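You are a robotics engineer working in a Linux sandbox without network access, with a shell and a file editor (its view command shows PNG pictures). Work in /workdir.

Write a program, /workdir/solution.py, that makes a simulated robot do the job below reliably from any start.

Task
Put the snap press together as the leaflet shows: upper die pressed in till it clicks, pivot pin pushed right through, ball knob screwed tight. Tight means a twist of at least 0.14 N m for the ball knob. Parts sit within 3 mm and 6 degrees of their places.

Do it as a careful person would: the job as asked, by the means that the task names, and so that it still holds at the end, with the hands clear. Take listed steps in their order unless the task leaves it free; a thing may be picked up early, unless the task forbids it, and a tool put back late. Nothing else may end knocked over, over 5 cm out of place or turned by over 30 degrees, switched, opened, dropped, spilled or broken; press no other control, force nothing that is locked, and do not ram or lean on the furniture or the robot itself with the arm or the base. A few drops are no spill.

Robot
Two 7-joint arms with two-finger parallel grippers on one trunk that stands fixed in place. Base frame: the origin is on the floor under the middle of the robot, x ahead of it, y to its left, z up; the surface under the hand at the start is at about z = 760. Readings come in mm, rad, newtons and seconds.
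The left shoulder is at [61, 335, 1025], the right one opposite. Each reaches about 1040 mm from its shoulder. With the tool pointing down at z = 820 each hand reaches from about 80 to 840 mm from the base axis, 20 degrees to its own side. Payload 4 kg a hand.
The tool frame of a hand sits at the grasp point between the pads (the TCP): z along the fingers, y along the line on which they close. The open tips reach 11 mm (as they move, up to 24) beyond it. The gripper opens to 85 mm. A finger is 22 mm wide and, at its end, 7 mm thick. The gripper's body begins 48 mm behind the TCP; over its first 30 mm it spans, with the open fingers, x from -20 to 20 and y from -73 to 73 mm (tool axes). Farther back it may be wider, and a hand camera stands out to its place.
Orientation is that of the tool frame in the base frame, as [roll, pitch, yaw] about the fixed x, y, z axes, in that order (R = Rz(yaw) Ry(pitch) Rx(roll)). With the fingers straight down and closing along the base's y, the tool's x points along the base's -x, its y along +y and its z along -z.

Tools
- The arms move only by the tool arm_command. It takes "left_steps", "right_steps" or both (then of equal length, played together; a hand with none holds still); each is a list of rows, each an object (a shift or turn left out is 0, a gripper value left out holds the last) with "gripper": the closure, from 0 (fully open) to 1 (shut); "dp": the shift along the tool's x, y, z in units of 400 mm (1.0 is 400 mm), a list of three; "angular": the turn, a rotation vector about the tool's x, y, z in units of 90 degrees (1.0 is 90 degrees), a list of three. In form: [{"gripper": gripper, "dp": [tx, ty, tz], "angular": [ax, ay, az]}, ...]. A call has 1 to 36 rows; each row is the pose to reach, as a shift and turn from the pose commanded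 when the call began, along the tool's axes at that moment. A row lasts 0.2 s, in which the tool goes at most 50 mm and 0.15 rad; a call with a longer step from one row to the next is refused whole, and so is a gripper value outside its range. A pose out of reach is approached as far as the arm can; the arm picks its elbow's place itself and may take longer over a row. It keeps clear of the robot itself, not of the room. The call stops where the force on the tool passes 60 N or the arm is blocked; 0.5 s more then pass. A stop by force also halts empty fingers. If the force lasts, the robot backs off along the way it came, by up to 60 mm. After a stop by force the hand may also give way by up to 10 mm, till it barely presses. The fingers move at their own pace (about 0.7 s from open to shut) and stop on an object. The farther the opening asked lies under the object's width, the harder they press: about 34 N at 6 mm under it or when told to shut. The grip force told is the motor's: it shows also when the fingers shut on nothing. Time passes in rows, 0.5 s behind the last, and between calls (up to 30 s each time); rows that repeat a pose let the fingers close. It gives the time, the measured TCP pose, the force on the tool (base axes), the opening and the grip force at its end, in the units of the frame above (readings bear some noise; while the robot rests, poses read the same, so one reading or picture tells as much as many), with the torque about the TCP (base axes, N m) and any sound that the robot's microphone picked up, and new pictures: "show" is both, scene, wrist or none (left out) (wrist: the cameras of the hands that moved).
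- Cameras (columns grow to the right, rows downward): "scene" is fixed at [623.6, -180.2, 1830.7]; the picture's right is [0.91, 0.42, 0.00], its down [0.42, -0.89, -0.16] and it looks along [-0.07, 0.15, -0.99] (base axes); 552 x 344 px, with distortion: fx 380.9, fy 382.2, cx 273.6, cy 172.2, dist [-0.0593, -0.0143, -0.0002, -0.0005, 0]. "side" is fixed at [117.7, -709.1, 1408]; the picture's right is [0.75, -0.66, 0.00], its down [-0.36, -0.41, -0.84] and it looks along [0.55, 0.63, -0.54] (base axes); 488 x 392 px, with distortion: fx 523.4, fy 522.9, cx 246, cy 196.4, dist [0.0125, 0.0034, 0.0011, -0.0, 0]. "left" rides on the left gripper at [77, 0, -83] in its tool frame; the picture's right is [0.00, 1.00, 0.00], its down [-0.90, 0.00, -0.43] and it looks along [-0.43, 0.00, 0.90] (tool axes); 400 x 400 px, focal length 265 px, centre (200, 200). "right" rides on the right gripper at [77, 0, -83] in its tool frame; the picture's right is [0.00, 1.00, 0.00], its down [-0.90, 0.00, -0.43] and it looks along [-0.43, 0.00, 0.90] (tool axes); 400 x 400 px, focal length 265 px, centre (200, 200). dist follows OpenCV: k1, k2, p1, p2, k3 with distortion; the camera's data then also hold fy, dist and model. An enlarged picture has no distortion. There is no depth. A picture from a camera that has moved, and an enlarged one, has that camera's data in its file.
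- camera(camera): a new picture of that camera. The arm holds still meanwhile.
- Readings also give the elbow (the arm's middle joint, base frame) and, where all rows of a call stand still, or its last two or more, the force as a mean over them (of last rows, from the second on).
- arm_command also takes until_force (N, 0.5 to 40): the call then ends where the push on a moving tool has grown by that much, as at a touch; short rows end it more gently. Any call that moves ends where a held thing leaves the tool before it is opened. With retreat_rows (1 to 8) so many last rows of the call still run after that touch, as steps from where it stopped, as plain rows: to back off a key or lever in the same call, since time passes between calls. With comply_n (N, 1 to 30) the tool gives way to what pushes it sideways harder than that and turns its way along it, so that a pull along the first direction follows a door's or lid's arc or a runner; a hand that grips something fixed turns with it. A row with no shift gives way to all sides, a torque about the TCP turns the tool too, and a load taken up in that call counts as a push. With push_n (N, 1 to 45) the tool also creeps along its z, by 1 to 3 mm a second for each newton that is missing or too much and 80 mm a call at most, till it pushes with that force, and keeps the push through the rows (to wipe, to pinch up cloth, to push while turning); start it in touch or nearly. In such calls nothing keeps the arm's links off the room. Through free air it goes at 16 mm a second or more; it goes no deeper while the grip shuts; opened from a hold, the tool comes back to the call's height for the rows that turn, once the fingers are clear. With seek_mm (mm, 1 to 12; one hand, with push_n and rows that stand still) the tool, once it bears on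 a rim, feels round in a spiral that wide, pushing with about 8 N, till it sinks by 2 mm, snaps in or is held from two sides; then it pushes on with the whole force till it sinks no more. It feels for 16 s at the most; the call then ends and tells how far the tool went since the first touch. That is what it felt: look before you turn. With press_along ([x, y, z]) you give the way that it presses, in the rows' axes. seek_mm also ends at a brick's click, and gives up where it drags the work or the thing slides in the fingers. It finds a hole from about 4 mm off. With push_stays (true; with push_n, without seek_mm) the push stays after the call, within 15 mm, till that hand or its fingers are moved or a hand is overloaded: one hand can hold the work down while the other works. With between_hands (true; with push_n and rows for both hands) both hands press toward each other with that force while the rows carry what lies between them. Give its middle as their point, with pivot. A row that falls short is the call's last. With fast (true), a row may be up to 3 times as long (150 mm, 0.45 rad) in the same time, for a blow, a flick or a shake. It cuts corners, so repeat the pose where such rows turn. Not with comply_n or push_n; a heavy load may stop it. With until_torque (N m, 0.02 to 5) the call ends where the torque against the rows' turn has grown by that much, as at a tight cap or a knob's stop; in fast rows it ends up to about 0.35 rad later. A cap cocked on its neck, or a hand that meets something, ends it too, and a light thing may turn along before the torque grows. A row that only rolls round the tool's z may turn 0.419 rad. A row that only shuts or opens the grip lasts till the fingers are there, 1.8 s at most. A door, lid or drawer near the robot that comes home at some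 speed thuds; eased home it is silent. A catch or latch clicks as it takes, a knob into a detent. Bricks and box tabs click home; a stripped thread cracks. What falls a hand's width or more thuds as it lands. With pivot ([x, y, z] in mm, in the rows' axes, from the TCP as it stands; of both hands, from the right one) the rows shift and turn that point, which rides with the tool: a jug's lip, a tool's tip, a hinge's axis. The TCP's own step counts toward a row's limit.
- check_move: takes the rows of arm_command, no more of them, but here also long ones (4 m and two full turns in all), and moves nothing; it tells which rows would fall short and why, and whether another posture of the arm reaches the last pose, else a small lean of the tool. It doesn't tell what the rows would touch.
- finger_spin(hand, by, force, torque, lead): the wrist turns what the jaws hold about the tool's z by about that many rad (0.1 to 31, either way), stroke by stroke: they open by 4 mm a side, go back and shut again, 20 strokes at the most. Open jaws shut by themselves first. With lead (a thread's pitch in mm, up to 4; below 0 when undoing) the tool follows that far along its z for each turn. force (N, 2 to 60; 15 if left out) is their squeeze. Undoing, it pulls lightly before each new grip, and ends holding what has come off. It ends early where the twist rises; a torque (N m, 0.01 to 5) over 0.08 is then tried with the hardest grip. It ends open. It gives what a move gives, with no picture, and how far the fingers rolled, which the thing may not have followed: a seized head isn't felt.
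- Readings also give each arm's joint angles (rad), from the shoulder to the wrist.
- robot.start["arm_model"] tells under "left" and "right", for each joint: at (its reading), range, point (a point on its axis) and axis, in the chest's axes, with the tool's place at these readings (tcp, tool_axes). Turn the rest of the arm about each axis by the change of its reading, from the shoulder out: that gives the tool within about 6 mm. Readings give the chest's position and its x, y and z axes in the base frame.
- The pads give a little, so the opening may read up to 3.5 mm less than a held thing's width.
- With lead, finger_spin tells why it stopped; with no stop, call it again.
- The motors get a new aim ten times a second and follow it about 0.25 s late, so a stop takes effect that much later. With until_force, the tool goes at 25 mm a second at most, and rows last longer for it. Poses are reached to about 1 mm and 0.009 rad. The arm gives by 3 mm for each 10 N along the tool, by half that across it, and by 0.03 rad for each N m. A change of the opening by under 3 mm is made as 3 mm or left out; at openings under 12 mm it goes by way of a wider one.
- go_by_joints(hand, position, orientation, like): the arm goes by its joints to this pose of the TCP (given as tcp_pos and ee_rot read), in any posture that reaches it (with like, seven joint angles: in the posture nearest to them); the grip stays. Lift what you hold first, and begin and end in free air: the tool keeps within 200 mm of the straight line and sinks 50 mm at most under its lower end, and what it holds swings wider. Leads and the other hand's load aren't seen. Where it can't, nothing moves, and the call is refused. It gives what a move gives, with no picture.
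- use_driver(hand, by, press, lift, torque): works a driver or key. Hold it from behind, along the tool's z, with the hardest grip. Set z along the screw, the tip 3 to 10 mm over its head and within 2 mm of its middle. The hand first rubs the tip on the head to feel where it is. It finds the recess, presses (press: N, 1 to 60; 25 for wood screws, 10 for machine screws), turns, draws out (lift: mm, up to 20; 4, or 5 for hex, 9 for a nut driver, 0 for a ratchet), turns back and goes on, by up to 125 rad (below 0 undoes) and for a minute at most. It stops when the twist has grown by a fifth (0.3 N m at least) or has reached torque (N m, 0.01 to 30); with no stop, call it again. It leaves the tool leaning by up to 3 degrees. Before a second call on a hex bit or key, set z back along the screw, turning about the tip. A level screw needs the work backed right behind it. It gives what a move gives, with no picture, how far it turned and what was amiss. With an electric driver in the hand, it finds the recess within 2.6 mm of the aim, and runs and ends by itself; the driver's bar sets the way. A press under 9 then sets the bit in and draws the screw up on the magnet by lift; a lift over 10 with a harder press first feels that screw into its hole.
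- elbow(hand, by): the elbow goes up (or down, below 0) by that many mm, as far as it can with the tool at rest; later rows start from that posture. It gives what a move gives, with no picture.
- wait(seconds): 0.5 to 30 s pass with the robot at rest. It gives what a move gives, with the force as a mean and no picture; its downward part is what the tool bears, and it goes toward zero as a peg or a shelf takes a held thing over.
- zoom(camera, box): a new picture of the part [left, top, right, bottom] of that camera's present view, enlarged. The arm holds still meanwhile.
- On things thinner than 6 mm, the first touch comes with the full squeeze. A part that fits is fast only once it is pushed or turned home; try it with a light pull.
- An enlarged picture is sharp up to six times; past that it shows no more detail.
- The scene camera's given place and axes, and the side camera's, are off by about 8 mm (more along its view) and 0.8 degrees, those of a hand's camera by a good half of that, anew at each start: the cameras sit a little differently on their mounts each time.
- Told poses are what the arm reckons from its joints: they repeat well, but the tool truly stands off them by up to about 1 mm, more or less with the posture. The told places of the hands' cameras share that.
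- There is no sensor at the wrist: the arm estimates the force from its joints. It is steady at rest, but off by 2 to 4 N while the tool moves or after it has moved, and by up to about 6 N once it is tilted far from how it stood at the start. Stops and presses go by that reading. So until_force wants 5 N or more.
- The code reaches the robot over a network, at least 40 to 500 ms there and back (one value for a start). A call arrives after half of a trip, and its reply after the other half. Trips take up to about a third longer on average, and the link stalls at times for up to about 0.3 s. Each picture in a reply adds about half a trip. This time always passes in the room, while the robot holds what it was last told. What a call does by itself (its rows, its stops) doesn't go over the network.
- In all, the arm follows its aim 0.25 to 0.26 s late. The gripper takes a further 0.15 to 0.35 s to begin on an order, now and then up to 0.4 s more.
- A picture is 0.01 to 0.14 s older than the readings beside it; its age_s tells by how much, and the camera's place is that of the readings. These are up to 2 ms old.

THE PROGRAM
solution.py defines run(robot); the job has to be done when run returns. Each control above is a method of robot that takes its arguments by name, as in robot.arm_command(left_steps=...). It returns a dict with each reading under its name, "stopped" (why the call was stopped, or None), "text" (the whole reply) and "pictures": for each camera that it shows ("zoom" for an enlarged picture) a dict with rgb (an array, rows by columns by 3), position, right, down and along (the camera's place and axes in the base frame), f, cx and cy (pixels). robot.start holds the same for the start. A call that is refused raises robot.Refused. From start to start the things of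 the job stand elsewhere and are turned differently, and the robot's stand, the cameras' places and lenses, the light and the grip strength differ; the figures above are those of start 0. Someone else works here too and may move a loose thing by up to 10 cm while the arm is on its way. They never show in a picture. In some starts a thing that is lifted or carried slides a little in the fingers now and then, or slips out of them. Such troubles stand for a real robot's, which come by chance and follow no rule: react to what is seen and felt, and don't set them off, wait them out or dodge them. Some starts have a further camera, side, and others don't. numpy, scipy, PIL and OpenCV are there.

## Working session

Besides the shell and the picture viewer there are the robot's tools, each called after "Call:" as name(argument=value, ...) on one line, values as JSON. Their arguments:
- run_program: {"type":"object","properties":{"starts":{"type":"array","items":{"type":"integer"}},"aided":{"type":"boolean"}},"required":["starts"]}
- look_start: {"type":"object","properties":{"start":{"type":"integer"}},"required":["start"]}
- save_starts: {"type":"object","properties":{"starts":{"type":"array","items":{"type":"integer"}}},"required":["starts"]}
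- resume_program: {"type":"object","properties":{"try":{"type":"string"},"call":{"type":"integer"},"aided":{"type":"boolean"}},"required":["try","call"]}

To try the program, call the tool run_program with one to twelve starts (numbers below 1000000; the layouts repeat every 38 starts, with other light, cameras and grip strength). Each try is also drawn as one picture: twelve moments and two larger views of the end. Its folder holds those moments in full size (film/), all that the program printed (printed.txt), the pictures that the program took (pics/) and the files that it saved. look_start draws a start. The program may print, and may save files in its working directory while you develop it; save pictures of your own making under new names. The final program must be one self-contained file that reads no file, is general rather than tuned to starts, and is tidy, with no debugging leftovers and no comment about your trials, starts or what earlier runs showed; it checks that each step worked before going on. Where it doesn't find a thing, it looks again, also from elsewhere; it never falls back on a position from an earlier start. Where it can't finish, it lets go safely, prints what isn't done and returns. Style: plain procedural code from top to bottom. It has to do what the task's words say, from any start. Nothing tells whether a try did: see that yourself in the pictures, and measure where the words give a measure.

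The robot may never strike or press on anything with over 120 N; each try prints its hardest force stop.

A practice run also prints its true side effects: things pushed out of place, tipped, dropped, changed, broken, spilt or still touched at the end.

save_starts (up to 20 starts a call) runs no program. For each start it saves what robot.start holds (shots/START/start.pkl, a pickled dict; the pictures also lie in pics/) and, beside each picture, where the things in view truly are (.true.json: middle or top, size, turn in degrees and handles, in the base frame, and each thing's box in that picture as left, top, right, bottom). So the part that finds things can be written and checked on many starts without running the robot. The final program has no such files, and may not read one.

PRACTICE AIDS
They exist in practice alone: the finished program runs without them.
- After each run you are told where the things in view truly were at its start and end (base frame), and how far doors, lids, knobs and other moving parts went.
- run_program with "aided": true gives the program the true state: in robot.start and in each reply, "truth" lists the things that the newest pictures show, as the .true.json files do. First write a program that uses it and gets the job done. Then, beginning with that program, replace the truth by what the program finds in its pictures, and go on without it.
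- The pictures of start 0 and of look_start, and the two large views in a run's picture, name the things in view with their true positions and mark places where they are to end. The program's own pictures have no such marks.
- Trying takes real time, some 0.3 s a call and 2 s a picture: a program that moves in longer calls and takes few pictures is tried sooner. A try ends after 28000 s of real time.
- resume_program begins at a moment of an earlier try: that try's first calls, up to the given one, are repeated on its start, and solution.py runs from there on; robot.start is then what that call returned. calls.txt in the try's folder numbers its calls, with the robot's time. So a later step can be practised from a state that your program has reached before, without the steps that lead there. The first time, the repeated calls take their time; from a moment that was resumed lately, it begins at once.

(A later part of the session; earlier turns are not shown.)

```bash
cd /workdir/dev; cat p5_job.py; cat dbg.py
```

```text
# ---------------------------------------------------------------- handling the parts

def go(hand, pose, angles):
    if not travel(hand, pose, angles):
        raise Setback(f"the {hand} arm found no way")


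def close_on(hand, name, width):
    """Shut the jaws; they must come to rest at the part's width."""
    if abs(set_jaws(hand, 0) - width) > 3.5:
        set_jaws(hand, width + SPARE)
        settle(hand, tool(hand) @ BACK)
        raise Setback(f"the fingers missed the {name}")


def reach_in(hand, name, goal):
    """Bring the open fingers along their own line round the part."""
    settle(hand, goal @ shift(z=-32), 0.5)
    if ease(hand, goal, 4, 10) > 2.5:
        settle(hand, tool(hand) @ BACK)
        raise Setback(f"the fingers met something on their way to the {name}")
    settle(hand, goal, 0.5)


def let_go(hand):
    _, _, width = held.pop(hand)
    set_jaws(hand, width + SPARE)
    settle(hand, tool(hand) @ BACK)


def put_down(hand):
    """Lay the held part on a free spot of the table."""
    park(OTHER[hand])
    cost, path, angles = plan_rest(hand)
    if np.isinf(cost):
        raise Setback(f"there is no place to lay the {held[hand][0]} down")
    go(hand, path[0], angles)
    ease(hand, raised(path[1], -1), 4)
    name, carried, _ = held[hand]
    things[name] = tool(hand) @ carried
    let_go(hand)


def fetch(name, onward):
    """Pick the part up in a grip that leads on into the press."""
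    for _, hand, grip, path, angles in plan_fetch(name, onward)[:4]:
        park(OTHER[hand])
        set_jaws(hand, grip["width"] + SPARE)
        if travel(hand, path[0], angles):
            break
    else:
        raise Setback(f"no hand can take the {name} where it is")
    pose = last_look(hand, name)
    path = pose @ inv(things[name]) @ path
    reach_in(hand, name, path[2])
    close_on(hand, name, grip["width"])
    del things[name]
    held[hand] = name, inv(path[2]) @ pose, grip["width"]
    glide(hand, path[3], 4)
    glide(hand, path[-1], 8)


def hand_over(hand, onward):
    """Pass the held part to the other hand."""
    other, name = OTHER[hand], held[hand][0]
    meeting = plan_meeting(hand, onward)
    if meeting is None:
        put_down(hand)
        raise Setback(f"the hands can't bring the {name} to the press")
    give, give_angles, grip, take, take_angles = meeting
    go(hand, give, give_angles)
    set_jaws(other, grip["width"] + SPARE)
    go(other, tool(hand) @ held[hand][1] @ take @ BACK, take_angles)
    views = [shoot(camera, corners(name, tool(hand) @ held[hand][1]), 15) for camera in (hand, other)]
    if not measure_held(hand, views):
        raise Setback(f"the {name} doesn't show in the hand as it should")
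    pose = as_told(views[1], tool(hand) @ held[hand][1])
    reach_in(other, name, pose @ take)
    close_on(other, name, grip["width"])
    held[other] = name, inv(take), grip["width"]
    let_go(hand)


def bring(name, onward):
    """Carry the held part, by way of the other hand if need be, to just before its seat; gives the hand that has it."""
    for _ in range(4):
        hand = next(iter(held))
        park(OTHER[hand])
        cost, path, angles = plan_seat(hand, name, {"pose": inv(held[hand][1]), "width": held[hand][2], "cost": 0})
        if np.isfinite(cost):
            go(hand, path[0], angles)
            settle(hand, path[2])
            return hand
        hand_over(hand, onward)
    raise Setback(f"the hands can't bring the {name} to the press")


def line_up(hand, name):
    """Measure the held part against the press with both hands' cameras; gives whether that worked."""
    points = np.r_[corners(name, tool(hand) @ held[hand][1]), corners(name, before_seat(name, WAYS[name][2]))]
    fork = placed(things["frame"], grid((60, 115), (-20, 20), (190, 255)))
    views = []
    for target in (points, fork if name == "lever" else points):
        views += filter(None, [look(target, 22, views, **CLOSE_UP, hands=[OTHER[hand]])])
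    park(OTHER[hand])
    return measure_held(hand, [shoot(hand, points, 22)] + views)


def aim(hand, distance, offset=(0, 0, 0)):
    """The tool's pose that has the held part so far before its seat, and off by an offset in the frame's axes."""
    name, carried, _ = held[hand]
    seat = shift(*things["frame"][:3, :3] @ offset) @ before_seat(name, distance)
    angle = heading(inv(seat) @ tool(hand) @ carried)
    if name in ("ram", "lever"):
        angle = 360 / len(TURNS[name]) * round(angle * len(TURNS[name]) / 360)
    return seat @ turn("z", angle) @ inv(carried)


def feel_in(hand, name, offset=(0, 0, 0)):
    """Ease the held part into its seat, trying round about if it meets the rim; gives whether it got there."""
    _, wait, clear, inside, end = WAYS[name]
    settle(hand, aim(hand, wait, offset), 0.4)
    if ease(hand, aim(hand, clear, offset), 3) > 2:
        return False
    for around in np.r_[np.zeros((1, 3)), circle(0.6 if name == "ram" else 1.2, 0, 6)] + offset:
        settle(hand, aim(hand, clear, around), 0.25)
        if ease(hand, aim(hand, inside, around), 1) < 1.8:
            return ease(hand, aim(hand, end - 0.7, around), 2) < 2.5
    return False


def seat_lever(hand, name):
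    """Lower the lever into the fork clear of the back stop, then slide it back."""
    if not feel_in(hand, name, np.array([-3.5, 0, 0])):
        return False
    settle(hand, aim(hand, 0.4, (-3.5, 0, 0)), 0.4)
    settle(hand, aim(hand, 0.3), 0.25)
    return True


def frame_given(hand):
    """How far along the pin the frame's fork shows from its place, in this hand's camera."""
    name, carried, _ = held[hand]
    view = shoot(hand, corners(name, before_seat(name, 0)), 35)
    pose = refined("frame", things["frame"], [view], {**scene(), name: tool(hand) @ carried}, np.array([0.8, 3, 0.5, 1, 0.1, 0.2]))
    return placed(inv(things["frame"]) @ as_told(view, pose), [PIVOT])[0, 1]


def push_pin(hand, name):
    """Push the pin through in stages; the frame would give way if it missed a hole, so look after each."""
    settle(hand, aim(hand, WAYS[name][1]), 0.25)
    ease(hand, aim(hand, WAYS[name][2]), 1.5)
    at_rest = frame_given(hand)
    for distance in (WAYS[name][3], 22, 9):
        if ease(hand, aim(hand, distance), 1.5) > 2 or frame_given(hand) - at_rest > 2.5:
            return False
    return ease(hand, aim(hand, -0.5), 1.5) < 2


def press(hand, way, newtons, **options):
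    return follow(hand, [LEVEL] * 8, push_n=newtons, press_along=list(np.array(way, float) @ tool(hand)[:3, :3]), **options)


def snap_in(hand, name):
    """Hold the ram down with the other hand, and press the upper die up into it till it clicks."""
    other = OTHER[hand]
    cost, path, angles = plan_touch(other, things["frame"] @ shift(z=FORK_FLOOR + 3), robot_balls(other))
    if np.isinf(cost):
        return False
    set_jaws(other, 0)
    go(other, path[0], angles)
    settle(other, path[1], 0.5)
    press(other, (0, 0, -1), 12, push_stays=True)
    link["heard"] = ""
    if feel_in(hand, name):
        for newtons in (8, 14, 20, 26, 32, 38, 43):
            if "snap" in link["heard"] or press(other, (0, 0, -1), min(newtons + 5, 45), push_stays=True)["stopped"]:
                break
            press(hand, UP, newtons)
        press(hand, UP, 2)
    settle(other, raised(tool(other), 45))
    return "snap" in link["heard"] and "pop" not in link["heard"]


def off_place(name, pose):
    """How far, in mm, the ends of a part's axis are from their places; the lever may swing sideways in its fork."""
    ends = corners(name, LEVEL) * ((1, 0, 0) if name == "lever" else UP)
    errors = placed(inv(before_seat(name, 0)) @ pose, ends) - ends
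    return norm(errors * ((1, 0, 0.3) if name == "lever" else 1), axis=1).max()


def check(name, hand=None, limit=None):
    """Measure where a part sits in the press, beginning with this hand's camera; gives how far it is from its place."""
    expected, limit = scene()[name], limit or LIMITS[name]
    views = [shoot(hand, corners(name, expected), 25)] if hand else []
    for count in (2, 4):
        for _ in range(count - len(views)):
            views += filter(None, [look(corners(name, expected), 25, views, **CLOSE_UP)])
        pose = measure(name, expected, expected, HINGED if name == "lever" else SEATED, views) if views else None
        if pose is not None and off_place(name, pose) < limit:
            fitted[name] = inv(things["frame"]) @ pose
            return off_place(name, pose)
    del fitted[name]
    if pose is not None:
        things[name] = pose
    raise Setback(f"the {name} isn't in its place")


def set_in(hand, name):
    """Line the held part up with its seat, set it in and let go."""
    step = {"upper die": snap_in, "lever": seat_lever, "pin": push_pin}.get(name, feel_in)
    for _ in range(3):
        if line_up(hand, name) and step(hand, name):
            return let_go(hand)
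        settle(hand, aim(hand, WAYS[name][1]))
    raise Setback(f"the {name} didn't go in")


def put_in(name):
    """Find a part, bring it to the press, set it in and see that it sits."""
    for hand in [hand for hand in held if held[hand][0] != name]:
        put_down(hand)
    if not held:
        locate(name)
    onward = onward_costs(name)
    if not held:
        fetch(name, onward)
    hand = bring(name, onward)
    try:
        set_in(hand, name)
    except Setback:
        if hand in held:
            ease(hand, aim(hand, WAYS[name][1]), 3)
            raise
        things.pop(name, None)
        for side in HANDS:
            back_off(side)
    fitted[name] = inv(things["frame"]) @ before_seat(name, WAYS[name][4] * (name == "knob"))
    check(name, hand)


def push_pin_home():
    """See that the pin is right through; push on its head with a fingertip if it isn't."""
    for _ in range(3):
        if (out := check("pin")) < 1.5:
            return
        spot = before_seat("pin", out + 3) @ shift(z=12)
        plans = {hand: plan_touch(hand, spot, robot_balls(hand, arms[OTHER[hand]]["parked"])) for hand in HANDS}
        hand = min(HANDS, key=lambda hand: plans[hand][0])
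        cost, path, angles = plans[hand]
        if np.isinf(cost):
            break
        park(OTHER[hand])
        set_jaws(hand, 0)
        go(hand, path[0], angles)
        settle(hand, path[1], 0.5)
        ease(hand, shift(*things["frame"][:3, 1] * (out + 4.5)) @ path[1], 1)
        settle(hand, path[0])
        fitted["pin"] = SEATS["pin"]
    raise Setback("the pin isn't right through")


def swing(hand, axis, degrees, sink, **options):
    """Turn the tool about the z of a pose that is given in the tool's axes, and sink along it."""
    shares = np.linspace(0, 1, 2 + int(abs(degrees) / 7.6))[1:]
    return follow(hand, [axis @ turn("z", degrees * share) @ shift(z=-sink * share) @ inv(axis) for share in shares], **options)


def turn_knob(strokes):
    """Screw the knob down by up to so many quarter turns, with the lever in the middle of its fork; gives whether it is tight."""
    cost, path, angles, hand, grip = min(((*plan_strokes(hand, grip), hand, grip) for hand in HANDS for grip in GRIPS["knob"]),
                                         key=lambda plan: plan[0])
    if np.isinf(cost):
        raise Setback("no hand can turn the knob")
    park(OTHER[hand])
    set_jaws(hand, grip["width"] + SPARE)
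    go(hand, path[0], angles)
    start = shift(*last_look(hand, "knob")[:2, 3] - before_seat("knob", 3)[:2, 3]) @ path[1]
    reach_in(hand, "knob", start)
    close_on(hand, "knob", grip["width"])
    start = shift(*-things["frame"][:3, 1] * fitted["knob"][1, 3]) @ start
    settle(hand, start, 0.4)
    axis, stops = inv(grip["pose"]), 0
    for left in range(strokes, 0, -1):
        stopped = swing(hand, axis, -90, 0.8, until_torque=0.22)["stopped"]
        turned = heading(start @ inv(tool(hand)))
        stops = (stops * (turned < 30) + 1) * bool(stopped)
        set_jaws(hand, grip["width"] + SPARE)
        swing(hand, axis, turned, -0.8 * turned / 90)
        if stops == 2 or left == 1:
            break
        if short_of(hand, start) > 0.3:
            settle(hand, start, 0.3)
        close_on(hand, "knob", grip["width"])
    settle(hand, tool(hand) @ BACK)
    fitted["lever"] = SEATS["lever"]
    fitted["knob"] = raised(SEATS["knob"], 0 if stops == 2 else max(0, fitted["knob"][2, 3] - SEATS["knob"][2, 3] - strokes * 1.25 / 4))
    return check("knob", hand) < 2.5 and stops == 2


def finish():
    """Screw the knob tight, and see that this has neither worked the pin out nor left the lever askew."""
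    push_pin_home()
    for _ in range(3):
        tight = turn_knob(32)
        push_pin_home()
        if tight and abs(fitted["knob"][1, 3]) < 3:
            return
    raise Setback("the knob isn't tight")


def back_off(hand):
    """Draw the hand away if it stands close to anything."""
    balls, poses = tool_balls(hand), np.array([tool(hand), tool(hand) @ BACK, raised(tool(hand), 55)])
    here, behind, _ = room_gap(placed(poses, balls[:, :3]), balls[:, 3], scene())
    if here < 12:
        ease(hand, poses[1 if behind > here else 2], 5, 12)


def recover():
    """After a setback, get the hands clear and see whether the frame and its newest part still stand as they did."""
    for hand in HANDS:
        back_off(hand)
    view = look(corners("frame", things["frame"])[::5], 30, (), (300, 380), (35, 50, 65))
    pose = view and refined("frame", things["frame"], [view], scene(), STANDING / 2)
    if view is None or support("frame", {**scene(), "frame": pose}, view)[0] < 0.55:
        find_frame(clear_overview())
        view = look(corners("frame", things["frame"])[::5], 30, (), (300, 380), (35, 50, 65))
        pose = refined("frame", things["frame"], [view], scene(), STANDING / 2) if view else things["frame"]
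    things["frame"] = pose
    if fitted:
        check(list(fitted)[-1])


def next_step():
    if "places" not in link:
        return "bearings"
    return next((name for name in SEATS if name not in fitted), "tightening")


def run(robot):
    wake(robot)
    setbacks, shaken, done = [], False, False
    while not done and setbacks.count(step := next_step()) < 7:
        try:
            if step == "bearings":
                get_bearings()
            elif shaken:
                shaken = False
                recover()
            elif step == "tightening":
                finish()
                done = True
            else:
                put_in(step)
        except (Setback, robot.Refused) as trouble:
            print(f"{step}: {trouble}")
            setbacks.append(step)
            shaken = step != "bearings"
    for hand in HANDS:
        try:
            if hand in held:
                put_down(hand)
            park(hand)
        except (Setback, robot.Refused) as trouble:
            print(trouble)
    missing = [name for name in SEATS if name not in fitted]
    print("The press is put together." if done else f"Not done: {', '.join(missing + ['tightening the knob'])}.")


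# ---- development harness
import pickle, time, base64
np.set_printoptions(precision=2, suppress=True, linewidth=200)
NAMES = {"snap press frame": "frame", "lower die": "lower die", "return spring": "spring", "square ram": "ram", "press lever": "lever",
         "pivot pin": "pin", "upper die": "upper die", "ball knob": "knob", "die rack": "rack", "pin cradle": "cradle"}
TRUTH, T0, N, DEPTH, SHOT = {}, time.time(), [0], [0], [0]
LOG = open("log.txt", "w")
def say(*a): _print("[%d %ds]" % (N[0], time.time() - T0) + " " * DEPTH[0], *a, flush=True, file=LOG)
_print = print
def print(*a): say("PRINT", *a); _print(*a, flush=True)
def wrap(name, after=None, before=None, nest=False):
    f = globals()[name]
    def g(*a, **k):
        memo = before(*a, **k) if before else None
        DEPTH[0] += nest
        try: r = f(*a, **k)
        finally: DEPTH[0] -= nest
        if after: after(r, memo, *a, **k)
        return r
    globals()[name] = g
def rel(P): 
    Q = inv(things["frame"]) @ P; return "%s r%s" % (Q[:3, 3], np.degrees(rotation_of(Q)).round(1))
def dev(name, P):
    Q = inv(before_seat(name, 0)) @ P; z = before_seat(name, 0)[:3, :3].T @ P[:3, 2]
    return "d%s tilt%s yaw %.1f" % (Q[:3, 3], np.degrees(z[:2]).round(1), heading(Q))
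def picture(tag, views, poses, names):
    ims = []
    for view in views:
        k = 600 / max(view["rgb"].shape[:2]); im = cv2.resize((255 * (view["rgb"] / 255.) ** 0.75).astype(np.uint8), None, fx=k, fy=k, interpolation=cv2.INTER_CUBIC)
        for name in names:
            if name not in poses: continue
            P, W = outline(name, poses, view)
            if len(P) == 0: continue
            s, nr, sz = across(view, P, W); ok = edge_gaps(view, s, nr)[0] < 1 + 0.4 / sz
            for p, o in zip((s + 0.5) * k - 0.5, ok): cv2.circle(im, (int(round(p[0])), int(round(p[1]))), 1, (0, 255, 255) if o else (255, 0, 255), -1)
        ims.append(cv2.copyMakeBorder(im, 0, 600 - im.shape[0], 0, 0, cv2.BORDER_CONSTANT))
    SHOT[0] += 1; f = "v%02d_%s" % (SHOT[0], tag.replace(" ", ""))
    cv2.imwrite(f + ".jpg", np.hstack(ims)[..., ::-1])
    pickle.dump(dict(views=[{k: v for k, v in w.items() if k not in ("edges", "colours", "top")} for w in views], poses=poses, eyes=dict(eyes), things=dict(things), fitted=dict(fitted),
                     tools={h: tool(h) for h in HANDS}, held=dict(held), truth=dict(TRUTH)), open(f + ".pkl", "wb"))
    return f
class Spy:
    def __init__(s, robot): s.r = robot; s.start = robot.start; s.Refused = robot.Refused
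    def __getattr__(s, control):
        def f(**k):
            try: r = getattr(s.r, control)(**k)
            except s.r.Refused as e:
                say("REFUSED", control, str(e)[:150]); raise
            N[0] += 1; link["t"] = r.get("time_s", 0)
            for th in r.get("truth") or []: TRUTH[NAMES.get(th["name"], th["name"])] = th
            if r["stopped"] and "as much as was asked" not in r["stopped"]: say("STOPPED", control, r["stopped"][:150])
            for l in r["text"].split("\n"):
                if l.startswith("heard") or "out of reach" in l: say("TEXT", l[:150])
            return r
        return f
def truth(name):
    t = TRUTH.get(name); return "" if not t else "truth %s y%s t%s" % (t["centre"], t["yaw"], t["tilt"])
def _state(name): pickle.dump(dict(things=things, fitted=fitted, held=held, eyes=eyes, arms=arms, places=link["places"], scene={k: v for k, v in link["pictures"]["scene"].items() if k != "rgb"}), open("state_%d.pkl" % N[0], "wb")); say("=====", name)
def _ease(r, m, hand, goal, step, limit=8):
    if link.get("verbose") or r > 1.5: say("ease", hand[0], "went %.1f short %.2f" % (m - r, r), "F", things["frame"][:3, :3].T @ force(hand))
def _measure(r, m, name, expected, axes, spread, views):
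    poses = {**scene(), name: expected if r is None else r}
    f = picture("m_" + name, views, poses, ["frame", name] + ["lever"] * (name in ("knob", "pin")))
    say(f, "None" if r is None else "moved %s %s" % ((inv(axes) @ r @ inv(expected) @ axes)[:3, 3], np.degrees(rotation_of(inv(axes) @ r @ inv(expected) @ axes)).round(1)),
        "sup", np.array([support(name, poses, v)[0] for v in views]), np.array([support("frame", poses, v)[0] for v in views]), "frame moved", (inv(m) @ things["frame"])[:2, 3].round(1),
        ("lever %s %s" % (dev("lever", poses["lever"]), np.array([support("lever", poses, v)[0] for v in views]))) if name in ("knob", "pin") and "lever" in fitted else "")
def _recognise(r, m, name, views, middle, reach, known, guesses=()):
    if views[-1]["camera"] != "scene" and name != "frame" and (len(views) > 1 or r is None or r[1] < 0.5):
        f = picture("r_" + name, views, {**known, **({name: r[0]} if r else {})}, [name])
        say(f, None if r is None else "%s z%s sup %.2f" % (middle_of(name, r[0]).round(1), r[0][:3, 2], r[1]), truth(name))
def _survey(r, m, view, names):
    say(picture("survey", [view], scene(), list(scene())), " ".join("%s%s" % (n[:3], middle_of(n, things[n]).round().astype(int)) if n in things else n + ":NONE" for n in names))
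def _plan(r, m, name, onward):
    if r: c, h, g, p, q = r[0]; say("plan", h, g["zone"], "slope %d" % np.degrees(np.arcsin(-p[2][2, 2])), "cost %.1f" % c, len(r))
wrap("put_in", before=_state, nest=True)
wrap("ease", _ease, lambda hand, goal, *a, **k: short_of(hand, goal))
wrap("measure", _measure, lambda *a: things["frame"])
wrap("recognise", _recognise)
wrap("survey", _survey)
wrap("plan_fetch", _plan)
wrap("calibrate", lambda r, m, views: say("calibrated", r[:3, 3], "%.1f" % heading(r), np.array([support("frame", {"frame": r}, v)[0] for v in views]), truth("frame"), views[0]["camera"], np.r_[eyes[views[0]["camera"]][:3, 3], np.degrees(rotation_of(eyes[views[0]["camera"]]))]))
wrap("close_on", lambda r, m, hand, name, width: name in fitted or say("grip", hand, name, m, "->", opening(hand), force(hand)), lambda hand, *a: opening(hand))
wrap("check", lambda r, m, name, *a, **k: say("check", name, "%.2f" % r, dev(name, things["frame"] @ fitted[name]), truth(name)))
wrap("press", lambda r, m, hand, way, n, **k: say("press", hand[0], n, "z %.1f" % tool(hand)[2, 3], [force(h)[2] for h in HANDS]))
wrap("finish", before=lambda: _state("finish"), nest=True)
wrap("recover", before=lambda: _state("recover"), nest=True)
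wrap("put_down", before=lambda hand: say("put_down", hand))
wrap("hand_over", before=lambda hand, *a: say("hand_over", hand))
wrap("frame_given", lambda r, m, hand: say("frame_given %.2f" % r, things["frame"][:3, :3].T @ force(hand)))
wrap("last_look", lambda r, m, hand, name: say("last_look", hand, name, (r - scene()[name])[:3, 3]))
def _swing(r, m, hand, axis, degrees, sink, **k):
    if k: say("stroke %.0f" % heading(m[0] @ inv(tool(hand))), "T", np.array(link[hand + "_wrist_torque"]) - m[1], "F0", things["frame"][:3, :3].T @ m[2], "F", things["frame"][:3, :3].T @ force(hand), opening(hand), "%.1fs" % (r["time_s"] - m[3]), (r["stopped"] or "")[:60])
wrap("swing", _swing, lambda hand, *a, **k: (tool(hand), np.array(link[hand + "_wrist_torque"]), force(hand), link.get("t", 0)))
wrap("plan_strokes", lambda r, m, hand, grip: np.isfinite(r[0]) and r[0] < 1.6 and say("strokes", hand, grip["zone"], "%.1f" % r[0]))
wrap("travel", lambda r, m, hand, *a: r or say("travel failed", hand))
_run = run
def run(robot):
    robot = Spy(robot)
    if "STATE" in globals():
        S = pickle.loads(base64.b64decode(STATE)); N[0] = CALL
        def wake(robot):
            link.update(robot.start, robot=robot, heard="", places=S["places"], pictures={"scene": S["scene"]}); link["verbose"] = 1
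            for k in ("things", "fitted", "held", "eyes", "arms"): globals()[k].update(S[k])
            call("wait", seconds=0.5)
        globals().update(wake=wake, get_bearings=lambda: None)
    _run(robot)
```

```bash
cd /workdir; ls runs | tail -30; cat dev/x2.py; cat dev/feas.py; cat dev/an.py; cat dev/ed.py
```

```text
022_start39
022_start42
023_start39
023_start42
024_start38
024_start40
024_start41
024_start42
024_start43
024_start44
024_start45
024_start46
024_start47
024_start48
025_start38
026_start38
026_start39
026_start40
026_start41
026_start42
026_start43
026_start44
026_start45
026_start46
026_start47
026_start48
026_start49
027_start39
028_start39
029_start39

class Done(BaseException): pass
def show(tag, hand, pic=False):
    F = things["frame"][:3, :3].T
    other = OTHER[hand]
    name, carried, _ = held[hand]
    s = "%s %s F %s | top %s F %s" % (tag, dev(name, tool(hand) @ carried), F @ force(hand), (inv(things["frame"]) @ tool(other))[:3, 3], F @ force(other))
    say(s, opening(hand), link[hand + "_finger_force"], link["heard"])
    if pic:
        view = shoot(hand, corners(name, tool(hand) @ carried), 22)
        poses = {**scene(), name: tool(hand) @ carried}
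        axes = tool(hand) @ shift(z=tip(22) - 7)
        for part in (1, 0.6, 0.3): poses[name] = snap(name, poses, [view], axes, GRIPPED * part)
        poses = fit([view], poses, {"frame": (things["frame"], FIRM, things["frame"]), name: (axes, GRIPPED, tool(hand) @ carried)}, (1.5, 1, 0.7, 0.5))
        Q = inv(axes) @ as_told(view, poses[name]) @ inv(tool(hand) @ carried) @ axes
        say("   ", picture("x", [view], poses, ["frame", name]), "in hand", Q[:3, 3], np.degrees(rotation_of(Q)).round(1), "frame", (inv(things["frame"]) @ as_told(view, poses["frame"]))[:3, 3])
def snap_in(hand, name):
    other = OTHER[hand]
    cost, path, angles = plan_touch(other, things["frame"] @ shift(z=FORK_FLOOR + 3), robot_balls(other))
    set_jaws(other, 0)
    go(other, path[0], angles)
    settle(other, path[1], 0.5)
    say("tool z in frame", things["frame"][:3, :3].T @ tool(hand)[:3, 2], "x", things["frame"][:3, :3].T @ tool(hand)[:3, 0], posture(hand), "top", things["frame"][:3, :3].T @ tool(other)[:3, 2])
    show("start", hand, True)
    rest = force(other)
    press(other, (0, 0, -1), 42, push_stays=True)
    side = (force(other) - rest) * (1, 1, 0)
    R = tool(other)[:3, :3]
    follow(other, [shift(*(side / 3) @ R)] * 5, push_n=42, press_along=list(np.array([0, 0, -1.]) @ R), push_stays=True)
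    link["heard"] = ""
    settle(hand, aim(hand, 11.5), 0.25)
    settle(hand, aim(hand, 4), 0.4)
    base = aim(hand, 0)
    for n in (15, 20, 24, 28):
        press(hand, UP, n); show("p%d" % n, hand)
        if "snap" in link["heard"]: break
    press(hand, UP, 2)
    for d, up in ((0, 2), (7, 2), (13, 2), (19, 2), (24, 2), (0, -5), (13, -5)):
        set_jaws(hand, 30)
        settle(hand, raised(base @ shift(z=d), up), 0.4)
        set_jaws(hand, 0)
        z0, f0, out = tool(hand)[2, 3], force(hand)[2], []
        for k in range(14):
            r = follow(hand, [shift(*tool(hand)[:3, :3].T @ (0, 0, 10 if k == 0 else 2))] * 3)
            out.append("%.1f/%.1f" % (tool(hand)[2, 3] - z0, f0 - force(hand)[2]))
            if r["stopped"] or tool(hand)[2, 3] - z0 > 2: break
        say("depth", d, up, opening(hand), link[hand + "_finger_force"], "f0 %.1f" % f0, *out)
        press(hand, UP, 1)
    raise Done
_run2 = run
def run(robot):
    try: _run2(robot)
    except Done: pass
import sys,json,glob,pickle,time,numpy as np
sys.path.insert(0,'/workdir/dev'); import off
g=off.build('p1_shapes.py','p2_arm.py','p3a_take.py','p3b_see.py','p4_plan.py','x0.py'); G=type('G',(),g)
shift,turn=g['shift'],g['turn']
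V=off.load(40)
def setup(n):
    T={}
    for f in glob.glob(f'/workdir/shots/{n}/**/*.true.json',recursive=True):
        d=json.load(open(f))
        for t in (d if isinstance(d,list) else d.get('things',[])): T[t['name']]=t
    s=pickle.load(open(f'/workdir/shots/{n}/start.pkl','rb'))
    g['link'].update(V['link'],left_opening=30,right_opening=30)
    for h in ('left','right'):
        g['arms'][h]=g['load_arm'](V['arm_model'][h],np.array(V['chest'])); g['arms'][h]['parked']=g['posture'](h)
    th=g['things']; th.clear(); g['fitted'].clear(); g['held'].clear()
    for k,t in T.items():
        if k in g['NAMES']: th[g['NAMES'][k]]=g['true_pose'](t)
        if 'leaflet' in k: th['leaflet']=shift(*t['centre'][:2],760)@turn('z',t['yaw'])
        if k=='press lever' and t['tilt']>60: th['lever']=shift(*t['centre'][:2],0)@turn('z',t['yaw'])@g['laid']('lever',turn('x',90))
        if k=='press lever' and 0<t['tilt']<60: th['lever']=g['raised'](th['lever'],8)
    if 'ram' not in th: return False
    y=T['square ram']['yaw']
    th['rack']=shift(*(th['ram'][:2,3]+th['knob'][:2,3])/2,760)@turn('z',y)
    if 'leaflet' not in th: th['leaflet']=shift(*th['ram'][:2,3],760)@turn('z',y)@shift(80,230,0)
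    th['cradle']=shift(*th['pin'][:2,3],760)@turn('z',g['heading'](th['pin']@g['FLAT']))@shift(x=21)
    g['link']['places']=np.array([th[k][:3,3] for k in list(g['SEATS'])+['frame']])
    return True
def desc(name,grip): 
    p=grip['pose']; return '%s/%d%s'%(grip['zone'],round(np.degrees(np.arcsin(-p[2,2]))),'f' if p[2,0]<-0.01 else '')
if __name__=='__main__':
  for n in map(int,sys.argv[1:]):
    if not setup(n): continue
    out=[]; t0=time.time()
    for name in g['SEATS']:
        on=g['onward_costs'](name); plans=g['plan_fetch'](name,on)
        if not plans: out.append('%s:NONE(seat %s)'%(name[:3],[round(float(on[h].min()),1) for h in on]))
        else:
            c,h,grip,path,q=plans[0]; pose=np.linalg.inv(g['things'][name])@path[2]; d='%s:%s %s %.1f'%(name[:3],h[0],desc(name,grip),c)
            P=g['things'].pop(name)
            for _ in range(3):
                direct=g['plan_seat'](h,name,dict(grip,pose=pose))[0]
                if np.isfinite(direct): break
                g['held'][h]=(name,np.linalg.inv(pose),grip['width']); m=g['plan_meeting'](h,on); g['held'].clear()
                if m is None: d+=' >FAIL'; break
                h=g['OTHER'][h]; grip,pose=m[2],m[3]; d+=' >%s %s'%(h[0],desc(name,grip))
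            out.append(d)
        g['things'].pop(name,None); g['fitted'][name]=g['SEATS'][name]
    c,p,q,h=min(((*g['plan_strokes'](h,k),h) for h in ('left','right') for k in g['GRIPS']['knob']),key=lambda x:x[0]); p=p[1]; out.append('scr:%s %d %.1f'%(h[0],round(np.degrees(np.arcsin(-p[2,2]))),c))
    print(n,' | '.join(out),'%.0fs'%(time.time()-t0),flush=True)
import sys,glob,pickle,numpy as np
sys.path.insert(0,'/workdir/dev'); import off
g=off.build('p1_shapes.py','p2_arm.py','p3a_take.py','p3b_see.py','p3c_find.py','p4_plan.py'); globals().update({k:v for k,v in g.items() if not k.startswith('__')})
np.set_printoptions(precision=2,suppress=True,linewidth=200)
def ld(run,pat):
    return [(f.split('/')[-1][:-4],pickle.load(open(f,'rb'))) for f in sorted(glob.glob(f'/workdir/runs/{run}*/{pat}.pkl'))]
def amt(P): return np.r_[P[:3,3],np.degrees(rotation_of(P))]
def use(d):
    for k in ('eyes','things','fitted','held'): g[k].clear(); g[k].update(d[k])
def sub(f,a,b):
    f='/workdir/dev/'+f; s=open(f).read(); assert s.count(a)==1,(f,a,s.count(a)); open(f,'w').write(s.replace(a,b))
def between(f,a,b,new):
    f='/workdir/dev/'+f; s=open(f).read(); i=s.index(a); j=s.index(b,i) if b else len(s); open(f,'w').write(s[:i]+new+s[j:])
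```

```bash
cd /workdir; ls runs/026_start46 runs/026_start46/pics; cat runs/026_start46/calls.txt; cat runs/026_start46/printed.txt | head -30; nproc; free -g
```

```text
runs/026_start46:
calls.txt
film
film.png
pics
printed.txt
solution.py

runs/026_start46/pics:
000_left.json
000_left.png
000_right.json
000_right.png
000_scene.json
000_scene.png
000_side.json
000_side.png
011_scene.json
011_scene.png
012_zoom.json
012_zoom.png
013_zoom.json
013_zoom.png
014_zoom.json
014_zoom.png
015_zoom.json
015_zoom.png
016_zoom.json
016_zoom.png
1 1.8 s go_by_joints
2 3.5 s go_by_joints
3 5.2 s go_by_joints
4 6.9 s go_by_joints
5 8.5 s go_by_joints
6 10.0 s go_by_joints
7 11.7 s go_by_joints
8 13.2 s go_by_joints
9 13.3 s camera
10 13.7 s zoom
11 14.0 s zoom
12 14.2 s zoom
13 14.5 s zoom
14 14.8 s zoom
2
               total        used        free      shared  buff/cache   available
Mem:               3           0           3           0           0           3
Swap:              0           0           0
```

```bash
cd /workdir; cat /sys/fs/cgroup/memory.max /sys/fs/cgroup/memory.events /sys/fs/cgroup/memory.peak 2>/dev/null; ls -la runs/026_start46 runs/026_start45 | head -40; df -h /workdir | tail -1; du -sh runs
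```

```text
runs/026_start45:
total 94176
drwxr-xr-x  4 agent agent   12288 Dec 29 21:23 .
drwxr-xr-x 51 agent agent    4096 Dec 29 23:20 ..
-rw-r--r--  1 agent agent   14696 Jan  1  1970 calls.txt
drwxr-xr-x  2 agent agent    4096 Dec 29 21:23 film
-rw-r--r--  1 agent agent 1430555 Jan  1  1970 film.png
drwxr-xr-x  2 agent agent   12288 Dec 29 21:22 pics
-rw-r--r--  1 agent agent    9491 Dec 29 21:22 printed.txt
-rw-r--r--  1 agent agent   94396 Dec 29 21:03 solution.py
-rw-r--r--  1 agent agent    5885 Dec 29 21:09 state_142.pkl
-rw-r--r--  1 agent agent    5886 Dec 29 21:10 state_213.pkl
-rw-r--r--  1 agent agent    5886 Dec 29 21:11 state_243.pkl
-rw-r--r--  1 agent agent    5886 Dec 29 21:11 state_259.pkl
-rw-r--r--  1 agent agent    5720 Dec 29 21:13 state_317.pkl
-rw-r--r--  1 agent agent    5720 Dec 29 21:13 state_330.pkl
-rw-r--r--  1 agent agent    5720 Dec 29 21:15 state_378.pkl
-rw-r--r--  1 agent agent    5720 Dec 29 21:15 state_391.pkl
-rw-r--r--  1 agent agent    5720 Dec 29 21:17 state_439.pkl
-rw-r--r--  1 agent agent    5720 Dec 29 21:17 state_452.pkl
-rw-r--r--  1 agent agent    5720 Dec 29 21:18 state_500.pkl
-rw-r--r--  1 agent agent    5720 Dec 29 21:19 state_513.pkl
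-rw-r--r--  1 agent agent    5720 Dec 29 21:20 state_560.pkl
-rw-r--r--  1 agent agent    5720 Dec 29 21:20 state_573.pkl
-rw-r--r--  1 agent agent    5884 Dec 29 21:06 state_62.pkl
-rw-r--r--  1 agent agent   75796 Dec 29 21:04 v01_survey.jpg
-rw-r--r--  1 agent agent 5141199 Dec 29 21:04 v01_survey.pkl
-rw-r--r--  1 agent agent   75929 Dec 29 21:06 v02_survey.jpg
-rw-r--r--  1 agent agent 5141364 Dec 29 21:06 v02_survey.pkl
-rw-r--r--  1 agent agent  125312 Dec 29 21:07 v03_r_lowerdie.jpg
-rw-r--r--  1 agent agent  983629 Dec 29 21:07 v03_r_lowerdie.pkl
-rw-r--r--  1 agent agent  255279 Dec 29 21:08 v04_m_lowerdie.jpg
-rw-r--r--  1 agent agent 1472917 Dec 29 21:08 v04_m_lowerdie.pkl
-rw-r--r--  1 agent agent  190271 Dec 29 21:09 v05_m_lowerdie.jpg
-rw-r--r--  1 agent agent  983587 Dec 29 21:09 v05_m_lowerdie.pkl
-rw-r--r--  1 agent agent  156974 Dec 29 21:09 v06_r_spring.jpg
-rw-r--r--  1 agent agent  983782 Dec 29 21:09 v06_r_spring.pkl
-rw-r--r--  1 agent agent  277435 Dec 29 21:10 v07_m_spring.jpg
-rw-r--r--  1 agent agent 1473076 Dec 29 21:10 v07_m_spring.pkl
-rw-r--r--  1 agent agent  194827 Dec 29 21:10 v08_m_spring.jpg
/dev/vda        252G  3.7G   78G   5% /
1.7G	runs
```

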